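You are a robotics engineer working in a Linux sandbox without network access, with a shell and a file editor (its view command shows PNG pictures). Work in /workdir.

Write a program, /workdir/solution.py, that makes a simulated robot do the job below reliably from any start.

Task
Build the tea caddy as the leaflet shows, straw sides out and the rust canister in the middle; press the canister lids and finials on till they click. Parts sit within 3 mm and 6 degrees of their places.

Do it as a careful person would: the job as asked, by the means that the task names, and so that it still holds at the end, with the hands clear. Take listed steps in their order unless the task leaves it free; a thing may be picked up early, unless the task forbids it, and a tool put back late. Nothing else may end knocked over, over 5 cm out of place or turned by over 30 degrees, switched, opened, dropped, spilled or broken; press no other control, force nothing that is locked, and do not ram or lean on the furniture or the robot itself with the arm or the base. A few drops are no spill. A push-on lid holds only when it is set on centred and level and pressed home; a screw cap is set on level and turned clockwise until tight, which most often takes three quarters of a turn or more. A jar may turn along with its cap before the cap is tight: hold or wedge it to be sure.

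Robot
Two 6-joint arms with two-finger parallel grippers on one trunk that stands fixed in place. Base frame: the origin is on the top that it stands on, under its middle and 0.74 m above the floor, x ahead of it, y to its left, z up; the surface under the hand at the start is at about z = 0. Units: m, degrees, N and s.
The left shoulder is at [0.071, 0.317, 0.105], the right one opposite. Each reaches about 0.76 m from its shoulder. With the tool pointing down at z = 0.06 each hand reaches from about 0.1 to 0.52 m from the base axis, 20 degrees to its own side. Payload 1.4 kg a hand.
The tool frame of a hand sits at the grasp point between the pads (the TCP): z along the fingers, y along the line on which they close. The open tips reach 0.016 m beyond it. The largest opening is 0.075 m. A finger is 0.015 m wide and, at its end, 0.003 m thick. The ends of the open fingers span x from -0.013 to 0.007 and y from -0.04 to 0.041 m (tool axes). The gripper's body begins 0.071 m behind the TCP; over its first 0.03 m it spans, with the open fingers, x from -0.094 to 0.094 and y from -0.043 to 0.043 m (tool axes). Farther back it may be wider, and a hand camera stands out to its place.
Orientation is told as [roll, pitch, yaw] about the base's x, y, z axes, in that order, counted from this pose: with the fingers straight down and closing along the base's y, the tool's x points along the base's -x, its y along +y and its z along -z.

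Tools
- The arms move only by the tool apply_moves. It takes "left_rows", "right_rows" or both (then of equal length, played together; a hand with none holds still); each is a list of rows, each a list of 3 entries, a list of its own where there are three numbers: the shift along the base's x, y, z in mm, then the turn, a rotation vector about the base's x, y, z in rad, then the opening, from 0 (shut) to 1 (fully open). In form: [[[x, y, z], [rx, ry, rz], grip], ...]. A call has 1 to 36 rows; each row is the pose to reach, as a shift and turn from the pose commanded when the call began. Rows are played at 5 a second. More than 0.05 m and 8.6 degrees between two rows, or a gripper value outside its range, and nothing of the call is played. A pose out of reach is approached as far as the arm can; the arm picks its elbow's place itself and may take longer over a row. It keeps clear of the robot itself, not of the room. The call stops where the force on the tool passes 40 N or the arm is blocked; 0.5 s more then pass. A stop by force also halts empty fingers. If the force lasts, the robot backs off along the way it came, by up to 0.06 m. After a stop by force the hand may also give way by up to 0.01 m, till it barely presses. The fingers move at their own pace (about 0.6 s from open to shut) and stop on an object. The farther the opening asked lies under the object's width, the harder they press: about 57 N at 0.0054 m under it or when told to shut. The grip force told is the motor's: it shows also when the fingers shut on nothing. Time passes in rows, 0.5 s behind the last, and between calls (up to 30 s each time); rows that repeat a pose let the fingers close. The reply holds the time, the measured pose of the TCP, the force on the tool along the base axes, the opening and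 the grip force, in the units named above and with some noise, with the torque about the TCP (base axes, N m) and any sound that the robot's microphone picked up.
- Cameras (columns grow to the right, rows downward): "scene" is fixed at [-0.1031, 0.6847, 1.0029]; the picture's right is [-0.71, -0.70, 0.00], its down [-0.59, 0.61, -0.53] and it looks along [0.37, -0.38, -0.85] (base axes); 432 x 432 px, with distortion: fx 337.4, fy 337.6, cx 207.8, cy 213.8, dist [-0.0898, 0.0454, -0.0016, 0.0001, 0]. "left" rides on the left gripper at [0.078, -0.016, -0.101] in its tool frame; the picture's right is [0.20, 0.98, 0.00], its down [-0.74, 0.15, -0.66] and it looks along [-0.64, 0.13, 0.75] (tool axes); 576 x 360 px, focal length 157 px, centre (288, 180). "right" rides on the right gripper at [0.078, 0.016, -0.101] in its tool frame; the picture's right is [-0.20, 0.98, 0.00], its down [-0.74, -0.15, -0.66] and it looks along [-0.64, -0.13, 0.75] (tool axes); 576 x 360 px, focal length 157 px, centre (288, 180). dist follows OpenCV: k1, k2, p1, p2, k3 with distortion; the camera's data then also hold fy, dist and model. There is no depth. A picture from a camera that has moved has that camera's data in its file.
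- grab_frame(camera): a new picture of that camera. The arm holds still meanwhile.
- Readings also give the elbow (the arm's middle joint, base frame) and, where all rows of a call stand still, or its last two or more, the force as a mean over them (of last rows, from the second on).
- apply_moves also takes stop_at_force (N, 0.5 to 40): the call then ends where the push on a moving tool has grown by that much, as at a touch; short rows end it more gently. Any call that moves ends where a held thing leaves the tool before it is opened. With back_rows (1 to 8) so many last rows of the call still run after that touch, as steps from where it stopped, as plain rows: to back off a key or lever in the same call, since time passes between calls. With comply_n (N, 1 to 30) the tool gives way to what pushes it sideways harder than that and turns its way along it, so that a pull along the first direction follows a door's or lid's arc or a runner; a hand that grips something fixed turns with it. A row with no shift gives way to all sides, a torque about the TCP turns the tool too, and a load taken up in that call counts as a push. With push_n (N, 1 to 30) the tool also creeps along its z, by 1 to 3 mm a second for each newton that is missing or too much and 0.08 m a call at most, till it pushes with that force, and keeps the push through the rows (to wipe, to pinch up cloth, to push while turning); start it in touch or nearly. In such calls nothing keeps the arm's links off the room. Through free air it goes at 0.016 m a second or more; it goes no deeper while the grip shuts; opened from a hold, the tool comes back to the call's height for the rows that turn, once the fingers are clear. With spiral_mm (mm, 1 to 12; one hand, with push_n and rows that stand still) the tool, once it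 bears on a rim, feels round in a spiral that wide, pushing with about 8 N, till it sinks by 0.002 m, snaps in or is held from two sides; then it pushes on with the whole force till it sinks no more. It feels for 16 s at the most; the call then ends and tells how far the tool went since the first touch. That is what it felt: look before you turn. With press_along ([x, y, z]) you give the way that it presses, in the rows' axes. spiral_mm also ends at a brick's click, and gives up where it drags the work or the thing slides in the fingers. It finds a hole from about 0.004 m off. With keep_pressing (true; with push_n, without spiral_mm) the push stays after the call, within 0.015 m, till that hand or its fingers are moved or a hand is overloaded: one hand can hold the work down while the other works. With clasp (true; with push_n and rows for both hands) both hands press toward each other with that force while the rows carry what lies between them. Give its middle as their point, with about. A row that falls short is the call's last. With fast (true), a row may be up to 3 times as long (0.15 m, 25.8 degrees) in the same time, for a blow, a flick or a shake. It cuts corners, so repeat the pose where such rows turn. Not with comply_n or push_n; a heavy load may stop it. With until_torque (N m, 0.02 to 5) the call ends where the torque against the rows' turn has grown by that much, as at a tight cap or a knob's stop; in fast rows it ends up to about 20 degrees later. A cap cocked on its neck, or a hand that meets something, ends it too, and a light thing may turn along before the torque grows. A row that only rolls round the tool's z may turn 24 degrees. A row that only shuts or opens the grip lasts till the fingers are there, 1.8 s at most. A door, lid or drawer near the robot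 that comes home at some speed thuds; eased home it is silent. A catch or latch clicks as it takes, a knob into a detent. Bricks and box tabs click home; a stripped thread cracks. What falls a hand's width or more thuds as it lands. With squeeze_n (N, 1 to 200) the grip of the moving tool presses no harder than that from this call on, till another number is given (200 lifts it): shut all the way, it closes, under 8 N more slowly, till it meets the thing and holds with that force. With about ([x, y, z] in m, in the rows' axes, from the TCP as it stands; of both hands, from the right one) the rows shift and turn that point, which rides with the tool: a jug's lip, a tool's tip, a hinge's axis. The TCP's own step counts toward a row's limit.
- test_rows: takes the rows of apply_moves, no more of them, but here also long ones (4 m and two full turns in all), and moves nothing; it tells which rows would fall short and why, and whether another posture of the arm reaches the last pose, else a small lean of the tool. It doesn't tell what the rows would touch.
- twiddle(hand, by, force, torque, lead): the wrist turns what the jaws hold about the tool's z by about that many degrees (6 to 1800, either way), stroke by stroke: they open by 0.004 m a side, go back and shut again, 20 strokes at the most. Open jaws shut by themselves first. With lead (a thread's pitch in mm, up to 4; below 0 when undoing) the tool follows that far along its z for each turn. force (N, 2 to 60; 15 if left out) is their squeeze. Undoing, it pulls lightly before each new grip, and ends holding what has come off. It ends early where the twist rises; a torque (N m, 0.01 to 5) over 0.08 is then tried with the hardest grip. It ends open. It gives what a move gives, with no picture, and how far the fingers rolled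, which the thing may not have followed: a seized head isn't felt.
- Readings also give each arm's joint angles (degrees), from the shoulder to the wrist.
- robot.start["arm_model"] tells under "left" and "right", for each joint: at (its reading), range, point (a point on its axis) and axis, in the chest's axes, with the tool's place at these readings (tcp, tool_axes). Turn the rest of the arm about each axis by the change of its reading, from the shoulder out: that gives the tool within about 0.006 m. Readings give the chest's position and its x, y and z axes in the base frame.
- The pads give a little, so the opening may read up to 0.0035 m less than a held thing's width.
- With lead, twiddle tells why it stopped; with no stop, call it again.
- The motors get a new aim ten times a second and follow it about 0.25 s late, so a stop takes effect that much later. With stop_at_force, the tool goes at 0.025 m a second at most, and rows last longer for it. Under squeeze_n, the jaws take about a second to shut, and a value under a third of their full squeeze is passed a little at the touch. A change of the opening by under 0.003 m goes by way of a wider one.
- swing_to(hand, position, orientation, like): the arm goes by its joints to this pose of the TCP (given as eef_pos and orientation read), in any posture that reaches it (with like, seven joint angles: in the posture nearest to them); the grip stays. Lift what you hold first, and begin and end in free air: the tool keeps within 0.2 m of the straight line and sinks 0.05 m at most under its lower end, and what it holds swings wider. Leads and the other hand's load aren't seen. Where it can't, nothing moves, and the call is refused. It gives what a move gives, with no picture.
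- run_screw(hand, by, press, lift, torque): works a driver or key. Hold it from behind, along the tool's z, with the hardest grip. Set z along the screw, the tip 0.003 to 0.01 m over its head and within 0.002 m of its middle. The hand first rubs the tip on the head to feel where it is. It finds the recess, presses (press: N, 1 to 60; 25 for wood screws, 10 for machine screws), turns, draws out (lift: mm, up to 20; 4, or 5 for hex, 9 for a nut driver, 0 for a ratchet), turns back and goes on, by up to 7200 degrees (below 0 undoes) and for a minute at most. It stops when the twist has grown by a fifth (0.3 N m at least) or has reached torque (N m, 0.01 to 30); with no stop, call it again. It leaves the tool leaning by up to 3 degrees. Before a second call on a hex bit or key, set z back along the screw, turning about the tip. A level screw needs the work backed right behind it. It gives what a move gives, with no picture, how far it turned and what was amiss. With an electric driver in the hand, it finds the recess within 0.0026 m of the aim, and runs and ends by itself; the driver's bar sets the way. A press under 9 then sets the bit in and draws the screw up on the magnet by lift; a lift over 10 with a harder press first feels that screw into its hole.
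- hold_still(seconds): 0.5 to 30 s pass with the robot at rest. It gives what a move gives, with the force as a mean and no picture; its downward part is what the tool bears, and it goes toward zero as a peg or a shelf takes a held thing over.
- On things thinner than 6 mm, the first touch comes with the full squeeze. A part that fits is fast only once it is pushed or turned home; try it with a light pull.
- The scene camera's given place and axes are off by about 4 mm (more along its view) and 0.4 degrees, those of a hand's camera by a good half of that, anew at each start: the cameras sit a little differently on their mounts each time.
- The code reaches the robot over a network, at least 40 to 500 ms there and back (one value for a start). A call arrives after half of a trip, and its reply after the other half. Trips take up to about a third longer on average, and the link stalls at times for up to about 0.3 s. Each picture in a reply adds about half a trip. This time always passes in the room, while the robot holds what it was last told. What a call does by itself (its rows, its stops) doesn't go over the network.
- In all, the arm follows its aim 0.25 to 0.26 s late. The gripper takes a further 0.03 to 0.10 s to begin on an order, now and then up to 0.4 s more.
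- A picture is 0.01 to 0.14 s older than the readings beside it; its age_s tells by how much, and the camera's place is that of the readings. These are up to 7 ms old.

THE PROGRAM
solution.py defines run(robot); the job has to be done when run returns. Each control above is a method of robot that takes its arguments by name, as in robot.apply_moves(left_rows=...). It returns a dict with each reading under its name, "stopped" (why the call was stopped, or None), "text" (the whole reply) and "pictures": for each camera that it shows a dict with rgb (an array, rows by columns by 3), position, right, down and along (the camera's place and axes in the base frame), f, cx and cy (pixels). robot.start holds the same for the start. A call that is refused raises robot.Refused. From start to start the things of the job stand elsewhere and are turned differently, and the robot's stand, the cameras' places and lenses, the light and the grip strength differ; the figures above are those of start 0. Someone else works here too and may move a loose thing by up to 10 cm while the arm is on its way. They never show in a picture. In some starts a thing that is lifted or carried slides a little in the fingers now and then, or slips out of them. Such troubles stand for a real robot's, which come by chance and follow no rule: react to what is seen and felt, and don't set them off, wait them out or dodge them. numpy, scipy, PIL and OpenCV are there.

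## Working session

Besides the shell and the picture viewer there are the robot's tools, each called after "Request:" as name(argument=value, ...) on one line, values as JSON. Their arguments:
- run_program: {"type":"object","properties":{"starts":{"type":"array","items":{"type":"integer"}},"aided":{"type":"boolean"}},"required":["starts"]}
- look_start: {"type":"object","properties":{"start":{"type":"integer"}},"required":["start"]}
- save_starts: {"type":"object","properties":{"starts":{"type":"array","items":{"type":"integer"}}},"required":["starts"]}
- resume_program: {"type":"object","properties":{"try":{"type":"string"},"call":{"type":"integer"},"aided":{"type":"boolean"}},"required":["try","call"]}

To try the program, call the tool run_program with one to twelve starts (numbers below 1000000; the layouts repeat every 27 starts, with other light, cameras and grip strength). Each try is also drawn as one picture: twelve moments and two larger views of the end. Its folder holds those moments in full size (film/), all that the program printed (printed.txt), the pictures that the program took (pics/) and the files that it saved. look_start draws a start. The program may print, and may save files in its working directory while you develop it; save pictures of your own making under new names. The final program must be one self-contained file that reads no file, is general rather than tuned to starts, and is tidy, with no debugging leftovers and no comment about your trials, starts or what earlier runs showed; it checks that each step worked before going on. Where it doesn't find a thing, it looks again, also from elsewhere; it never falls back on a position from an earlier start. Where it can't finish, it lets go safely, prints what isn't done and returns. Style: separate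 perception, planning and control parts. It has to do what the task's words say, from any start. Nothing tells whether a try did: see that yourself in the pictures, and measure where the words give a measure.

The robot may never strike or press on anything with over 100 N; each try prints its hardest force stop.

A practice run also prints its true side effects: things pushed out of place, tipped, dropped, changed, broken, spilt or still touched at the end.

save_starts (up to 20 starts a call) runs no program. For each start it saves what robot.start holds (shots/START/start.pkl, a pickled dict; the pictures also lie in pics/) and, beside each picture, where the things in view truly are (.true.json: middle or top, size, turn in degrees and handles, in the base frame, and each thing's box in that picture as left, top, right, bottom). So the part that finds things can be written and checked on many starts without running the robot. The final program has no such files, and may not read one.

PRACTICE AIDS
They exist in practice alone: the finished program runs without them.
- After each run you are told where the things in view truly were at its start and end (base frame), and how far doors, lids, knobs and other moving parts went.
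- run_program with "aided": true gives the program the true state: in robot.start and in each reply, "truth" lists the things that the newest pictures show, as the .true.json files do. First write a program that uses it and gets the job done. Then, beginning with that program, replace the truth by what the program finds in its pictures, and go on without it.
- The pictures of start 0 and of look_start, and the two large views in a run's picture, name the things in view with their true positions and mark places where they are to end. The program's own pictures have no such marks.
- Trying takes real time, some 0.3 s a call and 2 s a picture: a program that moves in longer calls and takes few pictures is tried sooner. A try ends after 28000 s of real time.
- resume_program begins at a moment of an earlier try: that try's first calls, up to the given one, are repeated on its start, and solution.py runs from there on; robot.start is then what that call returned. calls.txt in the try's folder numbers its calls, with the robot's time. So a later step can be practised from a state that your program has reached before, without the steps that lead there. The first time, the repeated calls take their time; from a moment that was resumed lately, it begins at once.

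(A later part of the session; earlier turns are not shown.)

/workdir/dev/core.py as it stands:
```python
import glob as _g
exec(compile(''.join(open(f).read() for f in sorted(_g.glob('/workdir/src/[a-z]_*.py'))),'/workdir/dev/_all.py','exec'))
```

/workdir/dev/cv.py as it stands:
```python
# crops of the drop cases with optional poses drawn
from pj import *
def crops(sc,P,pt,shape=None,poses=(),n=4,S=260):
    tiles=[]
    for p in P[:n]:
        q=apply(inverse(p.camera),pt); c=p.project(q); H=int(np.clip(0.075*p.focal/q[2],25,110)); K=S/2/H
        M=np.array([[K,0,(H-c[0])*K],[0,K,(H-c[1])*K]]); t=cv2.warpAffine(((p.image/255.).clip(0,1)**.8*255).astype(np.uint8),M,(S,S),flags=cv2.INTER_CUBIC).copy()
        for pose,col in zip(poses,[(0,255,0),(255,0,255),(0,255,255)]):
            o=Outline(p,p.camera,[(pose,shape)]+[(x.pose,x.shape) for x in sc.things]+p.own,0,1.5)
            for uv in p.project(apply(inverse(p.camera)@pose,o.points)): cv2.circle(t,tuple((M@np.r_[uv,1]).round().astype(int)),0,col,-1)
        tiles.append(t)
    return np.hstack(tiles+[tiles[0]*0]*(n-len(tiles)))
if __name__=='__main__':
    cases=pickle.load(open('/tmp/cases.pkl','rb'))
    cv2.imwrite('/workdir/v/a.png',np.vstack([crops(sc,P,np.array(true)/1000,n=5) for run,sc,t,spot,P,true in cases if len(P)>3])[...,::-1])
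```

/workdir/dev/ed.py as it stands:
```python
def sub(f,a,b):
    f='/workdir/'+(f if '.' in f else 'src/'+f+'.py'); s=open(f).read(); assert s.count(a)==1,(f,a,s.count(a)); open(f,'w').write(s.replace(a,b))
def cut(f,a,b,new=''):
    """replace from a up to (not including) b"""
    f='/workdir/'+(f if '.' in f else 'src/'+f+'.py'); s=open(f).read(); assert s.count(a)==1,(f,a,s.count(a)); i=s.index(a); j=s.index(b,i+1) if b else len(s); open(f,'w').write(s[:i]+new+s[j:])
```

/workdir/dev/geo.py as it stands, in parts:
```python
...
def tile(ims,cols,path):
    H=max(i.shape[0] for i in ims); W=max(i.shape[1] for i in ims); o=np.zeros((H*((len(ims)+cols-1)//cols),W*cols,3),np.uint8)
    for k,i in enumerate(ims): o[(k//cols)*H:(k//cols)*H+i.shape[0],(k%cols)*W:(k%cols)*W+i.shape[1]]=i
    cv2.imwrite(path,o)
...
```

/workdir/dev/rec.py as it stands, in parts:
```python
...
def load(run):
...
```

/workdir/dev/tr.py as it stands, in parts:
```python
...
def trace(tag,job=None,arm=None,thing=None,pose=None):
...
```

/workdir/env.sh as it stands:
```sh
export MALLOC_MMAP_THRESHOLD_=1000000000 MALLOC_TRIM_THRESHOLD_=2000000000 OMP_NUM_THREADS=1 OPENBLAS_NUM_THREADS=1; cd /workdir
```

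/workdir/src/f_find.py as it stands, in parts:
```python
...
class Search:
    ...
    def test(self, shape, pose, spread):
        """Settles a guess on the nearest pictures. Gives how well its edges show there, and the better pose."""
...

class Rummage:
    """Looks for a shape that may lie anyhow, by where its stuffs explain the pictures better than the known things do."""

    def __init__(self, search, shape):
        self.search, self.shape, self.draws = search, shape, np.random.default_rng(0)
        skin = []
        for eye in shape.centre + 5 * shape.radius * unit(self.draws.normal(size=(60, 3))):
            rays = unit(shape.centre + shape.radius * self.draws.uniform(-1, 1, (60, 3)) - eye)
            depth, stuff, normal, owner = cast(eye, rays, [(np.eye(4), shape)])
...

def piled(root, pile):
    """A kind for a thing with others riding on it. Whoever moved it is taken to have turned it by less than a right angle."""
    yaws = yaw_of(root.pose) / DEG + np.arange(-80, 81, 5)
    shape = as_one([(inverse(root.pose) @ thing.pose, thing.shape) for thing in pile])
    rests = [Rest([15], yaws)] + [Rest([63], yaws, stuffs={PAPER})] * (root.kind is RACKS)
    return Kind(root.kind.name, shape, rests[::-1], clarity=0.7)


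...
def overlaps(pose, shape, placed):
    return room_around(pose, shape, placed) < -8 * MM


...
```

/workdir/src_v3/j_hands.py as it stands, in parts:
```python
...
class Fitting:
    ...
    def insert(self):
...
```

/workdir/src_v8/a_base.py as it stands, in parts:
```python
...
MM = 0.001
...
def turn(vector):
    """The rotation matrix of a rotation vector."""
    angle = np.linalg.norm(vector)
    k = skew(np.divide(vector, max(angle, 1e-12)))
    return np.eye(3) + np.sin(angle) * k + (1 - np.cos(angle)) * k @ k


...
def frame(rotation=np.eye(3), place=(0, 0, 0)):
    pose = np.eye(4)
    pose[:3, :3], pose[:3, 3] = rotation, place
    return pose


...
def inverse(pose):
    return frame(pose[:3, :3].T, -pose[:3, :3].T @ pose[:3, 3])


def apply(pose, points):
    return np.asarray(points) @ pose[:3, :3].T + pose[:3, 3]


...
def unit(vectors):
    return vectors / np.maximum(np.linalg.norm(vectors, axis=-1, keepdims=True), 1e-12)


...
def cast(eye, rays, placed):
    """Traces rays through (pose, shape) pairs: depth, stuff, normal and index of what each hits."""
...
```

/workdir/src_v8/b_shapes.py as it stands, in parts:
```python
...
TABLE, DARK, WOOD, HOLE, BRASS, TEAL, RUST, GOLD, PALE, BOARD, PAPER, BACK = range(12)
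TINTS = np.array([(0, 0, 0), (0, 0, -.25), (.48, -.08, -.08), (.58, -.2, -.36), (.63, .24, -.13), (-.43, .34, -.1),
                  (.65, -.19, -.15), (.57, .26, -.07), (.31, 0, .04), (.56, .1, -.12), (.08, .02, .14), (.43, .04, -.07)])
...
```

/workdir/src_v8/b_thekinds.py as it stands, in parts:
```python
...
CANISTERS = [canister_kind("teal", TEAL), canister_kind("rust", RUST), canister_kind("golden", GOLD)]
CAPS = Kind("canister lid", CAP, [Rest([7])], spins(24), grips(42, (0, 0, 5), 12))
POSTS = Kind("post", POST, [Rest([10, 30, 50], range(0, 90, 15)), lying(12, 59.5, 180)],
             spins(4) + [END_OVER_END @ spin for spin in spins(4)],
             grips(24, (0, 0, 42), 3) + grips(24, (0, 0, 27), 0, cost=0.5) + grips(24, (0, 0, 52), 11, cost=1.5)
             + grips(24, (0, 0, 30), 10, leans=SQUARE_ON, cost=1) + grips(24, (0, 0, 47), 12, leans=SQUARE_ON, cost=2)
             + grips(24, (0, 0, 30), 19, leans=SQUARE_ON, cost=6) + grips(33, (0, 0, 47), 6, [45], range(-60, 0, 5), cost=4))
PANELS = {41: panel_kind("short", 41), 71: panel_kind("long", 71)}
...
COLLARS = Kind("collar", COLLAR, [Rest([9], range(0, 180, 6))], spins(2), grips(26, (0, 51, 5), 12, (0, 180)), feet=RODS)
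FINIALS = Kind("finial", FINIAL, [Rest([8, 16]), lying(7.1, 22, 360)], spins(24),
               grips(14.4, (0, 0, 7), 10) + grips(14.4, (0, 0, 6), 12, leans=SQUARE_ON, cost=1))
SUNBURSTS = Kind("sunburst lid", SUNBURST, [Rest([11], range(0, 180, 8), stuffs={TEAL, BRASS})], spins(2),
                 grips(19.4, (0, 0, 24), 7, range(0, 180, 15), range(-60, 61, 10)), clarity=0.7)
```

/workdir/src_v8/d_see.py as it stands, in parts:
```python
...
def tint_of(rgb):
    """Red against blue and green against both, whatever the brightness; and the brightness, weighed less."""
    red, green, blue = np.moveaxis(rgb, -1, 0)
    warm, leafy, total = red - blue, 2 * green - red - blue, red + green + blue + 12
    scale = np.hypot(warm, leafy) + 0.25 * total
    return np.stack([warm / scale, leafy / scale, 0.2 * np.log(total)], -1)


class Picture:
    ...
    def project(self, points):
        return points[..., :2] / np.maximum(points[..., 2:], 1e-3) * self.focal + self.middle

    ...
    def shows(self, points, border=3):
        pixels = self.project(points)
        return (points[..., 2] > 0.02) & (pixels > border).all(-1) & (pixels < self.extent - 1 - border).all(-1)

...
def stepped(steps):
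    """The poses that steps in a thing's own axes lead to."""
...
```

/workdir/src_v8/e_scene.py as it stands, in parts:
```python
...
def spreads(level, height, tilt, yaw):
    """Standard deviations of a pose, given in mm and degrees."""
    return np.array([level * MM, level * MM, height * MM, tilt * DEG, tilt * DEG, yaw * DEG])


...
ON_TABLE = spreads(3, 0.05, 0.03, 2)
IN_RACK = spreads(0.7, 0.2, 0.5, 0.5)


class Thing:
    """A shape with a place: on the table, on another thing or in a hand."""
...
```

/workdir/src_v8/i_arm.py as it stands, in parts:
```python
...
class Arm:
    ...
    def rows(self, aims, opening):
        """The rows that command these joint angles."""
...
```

View /workdir/v/a.png

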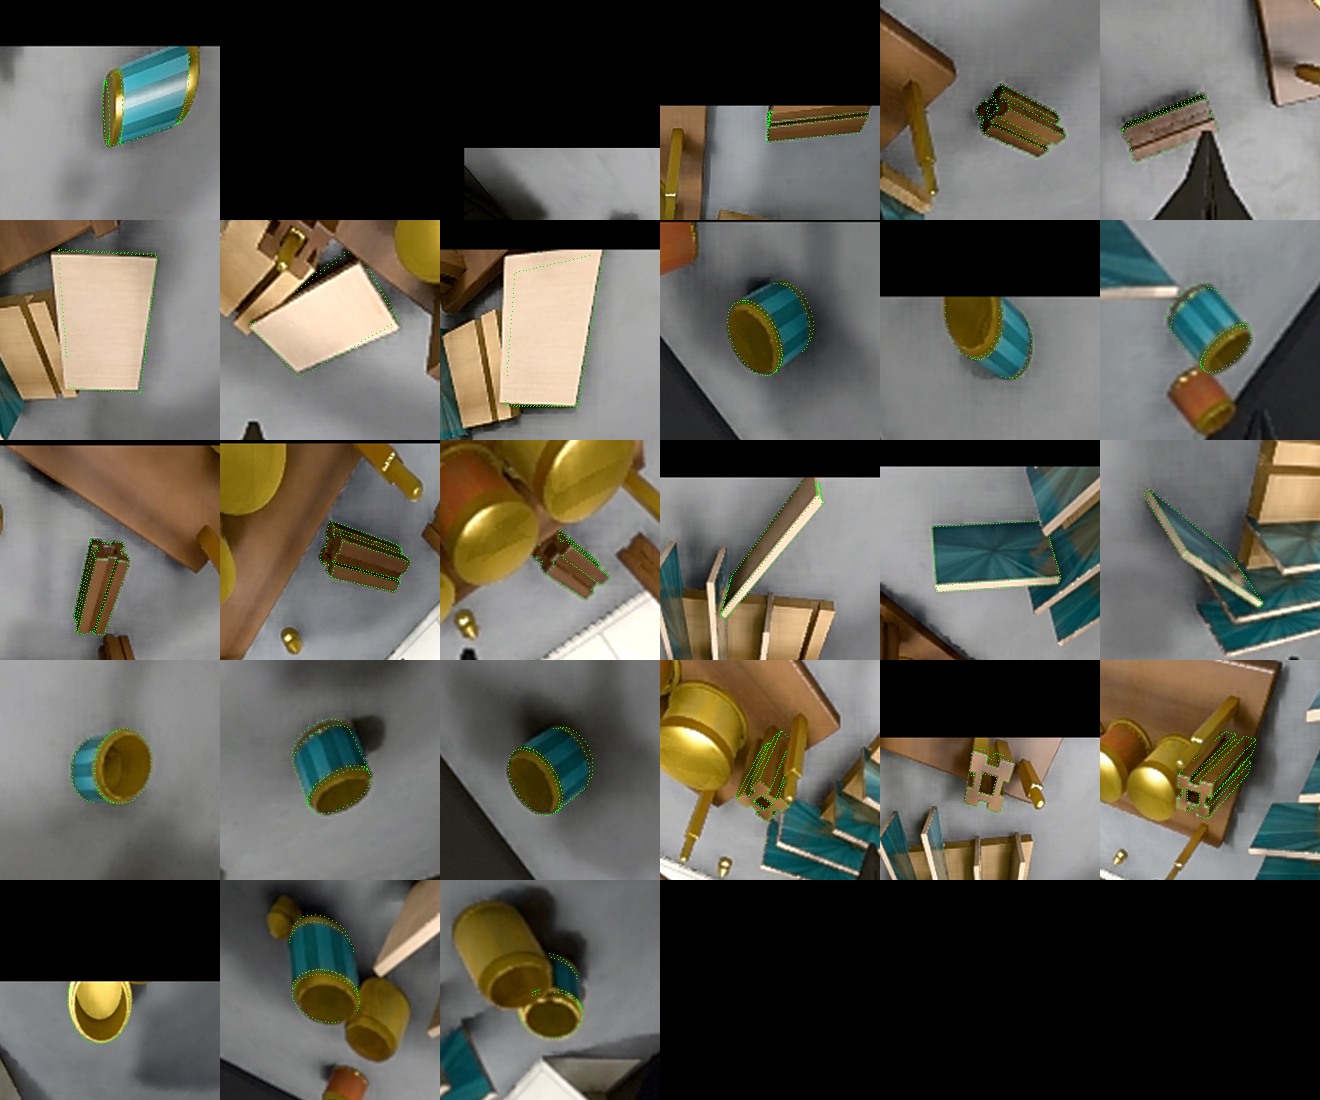

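```bash
cd /workdir; . ./env.sh; python - <<'EOF'
import sys; sys.path.insert(0,'dev')
from ed import *
cut('f_find','class Rummage:','def piled(root, pile):','''class Rummage(Search):
    """Looks for a shape that may lie anyhow, by where its stuffs explain the pictures better than the known things do."""

    def __init__(self, shape, *arguments):
        super().__init__(*arguments)
        self.shape, self.draws, skin = shape, np.random.default_rng(0), []
        for eye in shape.centre + 5 * shape.radius * unit(self.draws.normal(size=(60, 3))):
            rays = unit(shape.centre + shape.radius * self.draws.uniform(-1, 1, (60, 3)) - eye)
            depth, stuff, normal, owner = cast(eye, rays, [(np.eye(4), shape)])
            skin += list(np.c_[eye + rays * depth[:, None], normal, stuff][owner == 0])
        skin = self.draws.permutation(skin)[:240]
        self.points, self.normals, self.stuffs = skin[:, :3], skin[:, 3:6], skin[:, 6].astype(int)
        self.clues = [(picture, rays, *self.evidence(picture, rays)) for picture, rays, _ in self.views]

    def evidence(self, picture, rays):
        """How much more every second pixel looks like each stuff than like what is expected there; and the depth of that."""
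        image = cv2.resize(picture.image, None, fx=0.5, fy=0.5, interpolation=cv2.INTER_AREA)
        depth, expected = (a.reshape(image.shape[:2]) for a in cast(picture.camera[:3, 3], rays, self.placed + picture.own)[:2])
        hues, tints = tint_of(image)[..., :2], TINTS[:, None, None, :2]
        shares = np.clip((hues * tints).sum(-1) / ((tints ** 2).sum(-1) + 1e-6), 0.55, 1.15)
        misses = np.linalg.norm(hues - shares[..., None] * tints, axis=-1)
        near = [cv2.dilate(np.uint8(expected == stuff), np.ones((3, 3))) for stuff in range(len(TINTS))]
        gains = np.minimum((np.where(near, misses, 1).min(0) - misses) / 0.12, 1.5 - misses / 0.15).clip(-1, 1)
        gains[DARK] = 0
        return gains * ((image.sum(-1) > 43) & ~np.isin(expected, (PAPER, DARK))), depth

    def explains(self, poses, count=240):
        """How much of the pictures each pose explains, judged at so many points of the shape's skin."""
        total, turned = 0, poses[:, :3, :3].transpose(0, 2, 1)
        points, normals = self.points[:count] @ turned + poses[:, None, :3, 3], self.normals[:count] @ turned
        for picture, _, gains, depth in self.clues:
            spots = apply(inverse(picture.camera), points)
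            reach = np.sqrt(np.einsum("ijk,ijk->ij", spots, spots))
            facing = np.einsum("ijk,ijk->ij", normals, picture.camera[:3, 3] - points) / reach
            column, row = np.moveaxis(picture.project(spots).clip(0, picture.extent - 1).astype(int) // 2, -1, 0)
            shown = (facing > 0) & picture.shows(spots) & (reach < depth[row, column] + 3 * MM)
            total = total + (gains[self.stuffs[:count], row, column] * facing * shown / reach.clip(0.08) ** 2).mean(1)
        return 0.1 * total / len(self.clues) + 10 * points[..., 2].min(1).clip(max=0)

    def seeds(self, count):
        """Random poses, on or a little above the table, that put some point of the shape on a pixel that looks like it."""
        draws, found = self.draws, np.zeros((0, 4, 4))
        for picture, rays, gains, _ in self.clues:
            eye = picture.camera[:3, 3]
            hits = eye[:2] + rays[:, :2] * (0.03 - eye[2]) / rays[:, 2:].clip(max=-1e-3) - self.low
            odds = gains[np.unique(self.stuffs)].max(0).clip(0).ravel() ** 2 * ((hits > 0) & (hits < self.span)).all(1)
            if odds.any():
                spin = draws.normal(size=(count, 4))
                spin[::3, :2] = 0
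                poses = stepped(np.c_[np.zeros((count, 3)), Rotation.from_quat(spin).as_rotvec()])
                anchors = poses[:, :3, :3] @ self.points[draws.integers(len(self.points), size=count), :, None]
                heights = draws.choice([0, 0, 0.02, 0.1], count) * draws.random(count) ** 0.3 - (poses[:, 2, :3] @ self.points.T).min(1)
                rays = rays[draws.choice(len(rays), count, p=odds / odds.sum())]
                poses[:, :3, 3] = eye + rays * (heights[:, None] + anchors[:, 2] - eye[2]) / rays[:, 2:] - anchors[..., 0]
                found = np.concatenate([found, poses])
        return found

    def climb(self, poses):
        """The best few of these poses, after they have crept uphill."""
        scores, centre = self.explains(poses, 40), frame(place=self.shape.centre)
        for keep, stride, count in ((160, 0.3, 60), (60, 0.2, 120), (24, 0.1, 240), (8, 0.05, 240)):
            poses = poses[np.argsort(-scores)[:keep]]
            for _ in range(6):
                steps = self.draws.normal(size=(len(poses), 20, 6)) * np.repeat([self.shape.radius / 2, 1], 3)
                steps *= np.linspace(0, stride, 20)[:, None]
                tries = poses[:, None] @ centre @ stepped(steps.reshape(-1, 6)).reshape(-1, 20, 4, 4) @ inverse(centre)
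                tried = self.explains(tries.reshape(-1, 4, 4), count).reshape(-1, 20)
                poses, scores = tries[np.arange(len(poses)), tried.argmax(1)], tried.max(1)
        return poses

    def best(self, least):
        """The likeliest pose whose edges show at least so well, or None. The right way up is the likelier."""
        poses, best = self.seeds(30000 // len(self.clues)), (-np.inf, None)
        flip = frame(turn([np.pi, 0, 0]), (0, 0, 2 * self.shape.hull[0].centre[2]))
        for pose in self.climb(poses) if len(poses) else ():
            for way in (pose, pose @ flip):
                edges, way = self.test(self.shape, way, ASKEW)
                share = self.explains(way[None])[0]
                trace("   edges %.2f share %.2f %s z %s y %s" % (edges, share, apply(way, self.shape.centre) / MM, way[:3, 2], way[:3, 1]) * LOUD)
                if edges > least and share > 0.03 and not overlaps(way, self.shape, self.placed):
                    best = max(best, (edges + 0.5 * share + 0.1 * way[2, 2], way), key=lambda found: found[0])
        return best[1]


''')
sub('e_scene','IN_RACK = spreads(0.7, 0.2, 0.5, 0.5)\n','IN_RACK = spreads(0.7, 0.2, 0.5, 0.5)\nASKEW = spreads(3, 3, 5, 5)\n')
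EOF
cat dev/ed.py; cat dev/build.py; grep -n "def trace" -A3 src/*.py dev/core.py; sed -n '/class Rummage/,/def evidence/p' src/f_find.py | head -5; grep -c "def piled" src/f_find.py
```

```text
def sub(f,a,b):
    f='/workdir/'+(f if '.' in f else 'src/'+f+'.py'); s=open(f).read(); assert s.count(a)==1,(f,a,s.count(a)); open(f,'w').write(s.replace(a,b))
def cut(f,a,b,new=''):
    """replace from a up to (not including) b"""
    f='/workdir/'+(f if '.' in f else 'src/'+f+'.py'); s=open(f).read(); assert s.count(a)==1,(f,a,s.count(a)); i=s.index(a); j=s.index(b,i+1) if b else len(s); open(f,'w').write(s[:i]+new+s[j:])
# concatenates the sources without the development traces
import glob,re,sys,ast
text=''.join(open(f).read() for f in sorted(glob.glob('/workdir/src/[a-z]_*.py')))
drop=[r'trace\(',r'thing\.last = ',r'self\.tested = ',r'self\.scores = ',r'picture\.slid = ']
lines=[l for l in text.split('\n') if not any(re.match(r'\s*'+d,l) for d in drop)]
text='\n'.join(lines)
text=text.replace('''        except Trouble as trouble:
            return []''','''        except Trouble:
            return []''')
ast.parse(text)
open(sys.argv[1],'w').write(text)
print(len(lines),'lines; longest',max(map(len,lines)))
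class Rummage(Search):
    """Looks for a shape that may lie anyhow, by where its stuffs explain the pictures better than the known things do."""

    def __init__(self, shape, *arguments):
        super().__init__(*arguments)
1
```

```bash
cd /workdir; . ./env.sh; sed -i 's/ \* LOUD)/)/' src/f_find.py; cat > dev/t50.py <<'EOF'
from cv import *
import core
cases=pickle.load(open('/tmp/cases.pkl','rb')); rows=[]; N=int(sys.argv[1]); np.set_printoptions(precision=2,floatmode='fixed')
for k,(run,sc,t,spot,P,true) in enumerate(cases):
    if len(sys.argv)>2 and str(k) not in sys.argv[2]: continue
    P=P[:N]; t0=time.time(); L=[]; core.trace=lambda s:L.append(s)
    Rm=Rummage(t.shape,P,sc.things,sc.walls,spot[:2]-.14,spot[:2]+.14); b=Rm.best(0.55*t.kind.clarity)
    print(k,run,t.kind.name,true,'%.1f s'%(time.time()-t0),b is not None and ((apply(b,t.shape.centre)*1000).round(),b[:3,2],b[:3,1]))
    for l in sorted(L,reverse=True)[:2]+L[:2]: print(l)
    rows.append(crops(sc,P,np.array(true)/1000,t.shape,[b] if b is not None else [],n=3,S=220))
tile([r[...,::-1] for r in rows],2,'/workdir/v/a.png')
EOF
cd dev; python t50.py 3; python t50.py 6 2578
```

```text
0 035_start48 teal canister (192, 417, 20) 5.9 s False
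   edges 0.00 share 0.15 [178.79 423.19  38.24] z [ 0.84 -0.54  0.02] y [0.52 0.83 0.20]
   edges 0.00 share 0.15 [178.42 424.69  32.75] z [ 0.81 -0.59  0.03] y [0.59 0.81 0.07]
   edges 0.00 share 0.15 [178.42 424.69  32.75] z [ 0.81 -0.59  0.03] y [0.59 0.81 0.07]
   edges 0.00 share 0.09 [180.24 423.36  32.83] z [-0.81  0.59 -0.03] y [-0.59 -0.81 -0.07]
1 035_start48 post (275, 427, 12) 5.9 s (array([268.00, 470.00,  11.00]), array([-0.10,  0.99, -0.05]), array([ 0.07, -0.05, -1.00]))
   edges 0.88 share 0.14 [268.14 470.43  11.29] z [-0.10  0.99 -0.05] y [ 0.07 -0.05 -1.00]
   edges 0.87 share 0.14 [268.05 470.53  11.94] z [-0.09  0.99 -0.06] y [ 0.09 -0.05 -0.99]
   edges 0.60 share 0.30 [270.72 441.19  13.95] z [ 0.04 -1.00  0.07] y [0.98 0.05 0.18]
   edges 0.64 share 0.21 [269.86 469.95  14.37] z [-0.02  0.98 -0.20] y [-0.92 -0.09 -0.37]
2 035_start48 short panel (330, 434, 12) 5.4 s False
   edges 0.50 share 0.57 [334.14 434.43  12.40] z [-0.87  0.40 -0.28] y [-0.31 -0.02  0.95]
   edges 0.48 share 0.59 [333.97 434.68  11.79] z [-0.89  0.41 -0.21] y [-0.25 -0.05  0.97]
   edges 0.50 share 0.57 [334.14 434.43  12.40] z [-0.87  0.40 -0.28] y [-0.31 -0.02  0.95]
   edges 0.01 share -0.55 [336.89 425.43  13.95] z [ 0.88 -0.42  0.23] y [ 0.31  0.14 -0.94]
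3 035_start57 teal canister (435, 687, 21) 5.6 s (array([435.00, 686.00,  21.00]), array([0.03, 0.03, 1.00]), array([-0.80,  0.60,  0.01]))
   edges 0.83 share 0.20 [434.45 685.74  20.23] z [-0.01 -0.03 -1.00] y [ 0.78 -0.62  0.01]
   edges 0.83 share 0.19 [434.62 686.35  19.51] z [-0.04 -0.03 -1.00] y [ 0.80 -0.60 -0.01]
   edges 0.79 share 0.17 [434.75 686.30  19.39] z [-0.02 -0.04 -1.00] y [ 0.69 -0.73  0.02]
   edges 0.74 share 0.17 [434.46 686.84  20.65] z [0.03 0.04 1.00] y [-0.65  0.76 -0.01]
4 035_start57 post (429, 262, 12) 5.8 s (array([471.00, 277.00,  11.00]), array([ 0.94,  0.33, -0.03]), array([-0.33,  0.94,  0.00]))
   edges 0.96 share 0.39 [471.06 276.91  11.01] z [ 0.94  0.33 -0.03] y [-0.33  0.94  0.00]
   edges 0.96 share 0.38 [471.26 276.76  10.55] z [ 0.95  0.32 -0.01] y [-0.32  0.95 -0.05]
   edges 0.79 share 0.44 [442.69 267.19  12.93] z [-0.95 -0.32  0.02] y [ 0.32 -0.95  0.02]
   edges 0.96 share 0.39 [471.06 276.91  11.01] z [ 0.94  0.33 -0.03] y [-0.33  0.94  0.00]
5 035_start57 short panel (301, 427, 30) 5.6 s (array([304.00, 427.00,  30.00]), array([-0.01, -0.01,  1.00]), array([ 0.81, -0.59, -0.00]))
   edges 0.86 share 0.27 [304.47 427.31  29.89] z [-0.01 -0.01  1.00] y [ 0.81 -0.59 -0.00]
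   edges 0.85 share 0.27 [305.11 427.71  29.62] z [-0.02 -0.01  1.00] y [ 0.81 -0.59  0.01]
   edges 0.85 share 0.26 [304.28 426.85  29.08] z [ 0.01 -0.01  1.00] y [ 0.81 -0.59 -0.01]
   edges 0.23 share -0.14 [307.68 420.14  35.43] z [ 0.10 -0.20 -0.97] y [-0.81  0.56 -0.20]
6 035_start58 teal canister (419, 704, 21) 5.5 s (array([418.00, 704.00,  21.00]), array([0.01, 0.03, 1.00]), array([ 0.74,  0.68, -0.03]))
   edges 0.88 share 0.23 [418.21 703.92  19.81] z [ 0.01 -0.01 -1.00] y [-0.54 -0.84  0.00]
   edges 0.88 share 0.23 [417.73 703.74  20.02] z [-0.02 -0.02 -1.00] y [-0.70 -0.71  0.03]
   edges 0.87 share 0.22 [418.70 704.23  19.44] z [ 0.01 -0.01 -1.00] y [-0.37 -0.93  0.01]
   edges 0.82 share 0.17 [418.34 704.28  21.29] z [0.02 0.02 1.00] y [ 0.39  0.92 -0.02]
7 035_start58 post (335, 331, 48) 4.2 s (array([337.00, 334.00,  62.00]), array([-0.03, -0.11,  0.99]), array([-1.00,  0.01, -0.03]))
   edges 0.82 share 0.12 [337.50 333.66  61.96] z [-0.03 -0.11  0.99] y [-1.00  0.01 -0.03]
   edges 0.81 share 0.11 [337.37 331.48  62.83] z [-0.04  0.02  1.00] y [-1.00  0.03 -0.04]
   edges 0.82 share 0.12 [337.50 333.66  61.96] z [-0.03 -0.11  0.99] y [-1.00  0.01 -0.03]
   edges 0.75 share 0.09 [338.11 337.52  34.96] z [ 0.05  0.13 -0.99] y [ 1.00 -0.07  0.04]
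8 035_start60 teal canister (489, 577, 28) 3.6 s (array([496.00, 570.00,  27.00]), array([-0.43, -0.07,  0.90]), array([-0.63, -0.69, -0.36]))
   edges 0.76 share 0.24 [496.63 570.21  25.15] z [ 0.46  0.05 -0.89] y [0.49 0.82 0.30]
   edges 0.76 share 0.24 [496.42 570.38  25.05] z [ 0.45  0.06 -0.89] y [0.59 0.73 0.35]
   edges 0.76 share 0.24 [496.42 570.38  25.05] z [ 0.45  0.06 -0.89] y [0.59 0.73 0.35]
   edges 0.67 share 0.12 [495.66 569.79  27.05] z [-0.43 -0.07  0.90] y [-0.63 -0.69 -0.36]
2 035_start48 short panel (330, 434, 12) 9.6 s False
   edges 0.48 share 0.52 [334.15 433.31  11.37] z [-0.88  0.40 -0.26] y [-0.28  0.01  0.96]
   edges 0.46 share 0.46 [335.98 435.76   8.14] z [-0.89  0.38 -0.26] y [-0.31 -0.10  0.95]
   edges 0.35 share 0.46 [333.41 430.84  10.50] z [-0.87  0.44 -0.24] y [-0.31 -0.09  0.95]
   edges 0.09 share -0.49 [334.88 436.30  15.79] z [ 0.91 -0.41 -0.03] y [ 0.08  0.24 -0.97]
5 035_start57 short panel (301, 427, 30) 8.5 s (array([305.00, 427.00,  29.00]), array([0.01, 0.00, 1.00]), array([ 0.81, -0.58, -0.01]))
   edges 0.81 share 0.22 [304.65 427.40  29.36] z [0.01 0.00 1.00] y [ 0.81 -0.58 -0.01]
   edges 0.81 share 0.22 [304.60 427.28  29.06] z [ 0.01 -0.01  1.00] y [ 0.81 -0.59 -0.02]
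   edges 0.80 share 0.22 [304.96 427.46  29.49] z [-0.00 -0.02  1.00] y [ 0.81 -0.59 -0.01]
   edges 0.21 share -0.13 [307.55 427.33  33.95] z [ 0.05 -0.01 -1.00] y [-0.81  0.58 -0.05]
7 035_start58 post (335, 331, 48) 6.9 s (array([336.00, 332.00,  63.00]), array([ 0.09, -0.04,  1.00]), array([-1.00,  0.03,  0.09]))
   edges 0.81 share 0.10 [335.82 332.22  62.58] z [ 0.09 -0.04  1.00] y [-1.00  0.03  0.09]
   edges 0.76 share 0.09 [336.89 333.17  62.45] z [-0.00 -0.10  1.00] y [-1.00  0.05  0.00]
   edges 0.73 share 0.09 [338.60 331.10  61.86] z [-0.07  0.05  1.00] y [-0.99 -0.08 -0.06]
   edges 0.64 share 0.07 [338.62 332.71  33.50] z [ 0.02  0.02 -1.00] y [1.00 0.03 0.02]
8 035_start60 teal canister (489, 577, 28) 6.6 s (array([496.00, 571.00,  26.00]), array([-0.46, -0.03,  0.89]), array([-0.51, -0.81, -0.29]))
   edges 0.70 share 0.22 [496.80 571.34  23.56] z [ 0.50  0.04 -0.87] y [0.47 0.83 0.31]
   edges 0.70 share 0.22 [496.66 571.07  24.05] z [ 0.47  0.03 -0.88] y [0.52 0.80 0.30]
   edges 0.69 share 0.23 [496.72 570.45  24.57] z [ 0.48  0.07 -0.87] y [0.49 0.80 0.33]
   edges 0.65 share 0.11 [495.93 570.60  25.81] z [-0.46 -0.03  0.89] y [-0.51 -0.81 -0.29]
```

View /workdir/v/a.png

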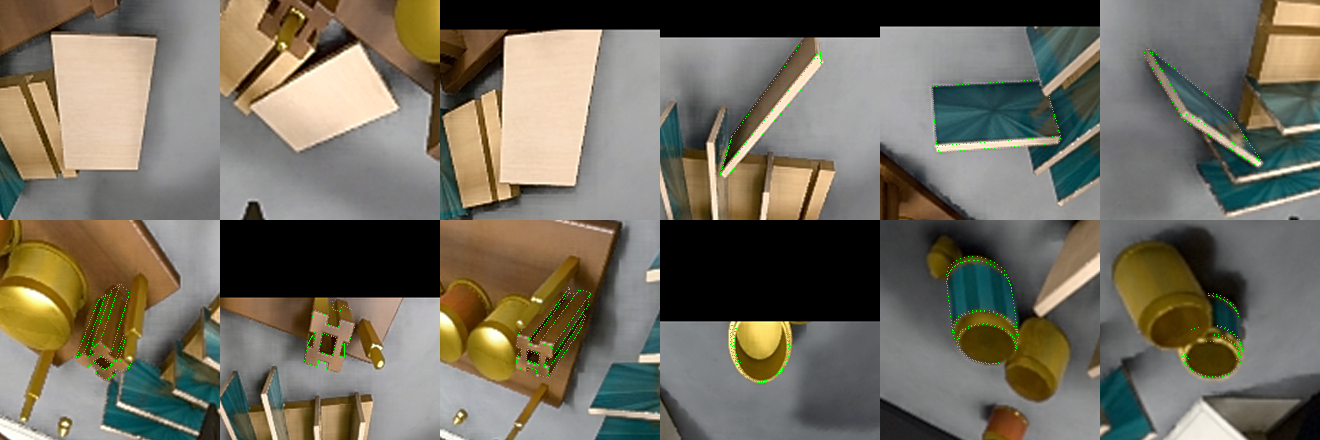

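```bash
cd /workdir; . ./env.sh; cat > dev/t51.py <<'EOF'
# negatives: the dropped thing is known, other kinds are looked for
from cv import *
import core
cases=pickle.load(open('/tmp/cases.pkl','rb')); np.set_printoptions(precision=2,floatmode='fixed')
for k,(run,sc,t,spot,P,true) in enumerate(cases):
    if str(k) not in sys.argv[1]: continue
    P=P[:3]; a=(sc.walls,spot[:2]-.14,spot[:2]+.14); core.trace=lambda s:0
    b=Rummage(t.shape,P,sc.things,*a).best(0.4); things=sc.things+[Thing(t.kind,b)]
    out=[]
    for kind in (CANISTERS[2],CANISTERS[0],CAPS,POSTS,PANELS[41],COLLARS,FINIALS,SUNBURSTS):
        L=[]; core.trace=lambda s:L.append(s); Rm=Rummage(kind.shape,P,things,*a); Rm.best(0.4)
        v=[(float(l.split()[1]),float(l.split()[3])) for l in L]; v=[x for x in v if x[1]>0.0] or [(0,0)]
        out.append('%s %.2f/%.2f'%(kind.name[:8],*max(v,key=sum)))
    print(k,' | '.join(out),flush=True)
EOF
cd dev; (python t51.py 1234 > /tmp/o1 &  python t51.py 5678 > /tmp/o2; wait); cat /tmp/o1 /tmp/o2
```

```text
1 golden c 0.41/0.02 | teal can 0.00/0.01 | canister 0.00/0.06 | post 0.00/0.00 | short pa 0.51/0.01 | collar 0.00/0.02 | finial 0.00/0.10 | sunburst 0.00/0.00
2 golden c 0.00/0.06 | teal can 0.00/0.03 | canister 0.18/0.07 | post 0.00/0.01 | short pa 0.26/0.02 | collar 0.00/0.07 | finial 0.14/0.18 | sunburst 0.00/0.04
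3 golden c 0.00/0.06 | teal can 0.00/0.06 | canister 0.45/0.09 | post 0.00/0.02 | short pa 0.31/0.01 | collar 0.00/0.02 | finial 0.33/0.36 | sunburst 0.00/0.04
4 golden c 0.53/0.04 | teal can 0.00/0.01 | canister 0.00/0.02 | post 0.00/0.03 | short pa 0.00/0.01 | collar 0.35/0.08 | finial 0.48/0.03 | sunburst 0.15/0.02
5 golden c 0.79/0.01 | teal can 0.00/0.00 | canister 0.40/0.02 | post 0.00/0.00 | short pa 0.68/0.01 | collar 0.00/0.12 | finial 0.31/0.07 | sunburst 0.11/0.02
6 golden c 0.13/0.46 | teal can 0.05/0.10 | canister 0.07/0.30 | post 0.18/0.79 | short pa 0.21/1.78 | collar 0.06/0.31 | finial 0.24/0.15 | sunburst 0.32/0.04
7 golden c 0.65/0.01 | teal can 0.00/0.00 | canister 0.22/0.05 | post 0.00/0.00 | short pa 0.00/0.01 | collar 0.17/0.18 | finial 0.30/0.14 | sunburst 0.15/0.01
8 golden c 0.31/0.04 | teal can 0.26/0.02 | canister 0.39/0.13 | post 0.22/0.06 | short pa 0.24/0.09 | collar 0.00/0.05 | finial 0.36/0.43 | sunburst 0.14/0.01
```

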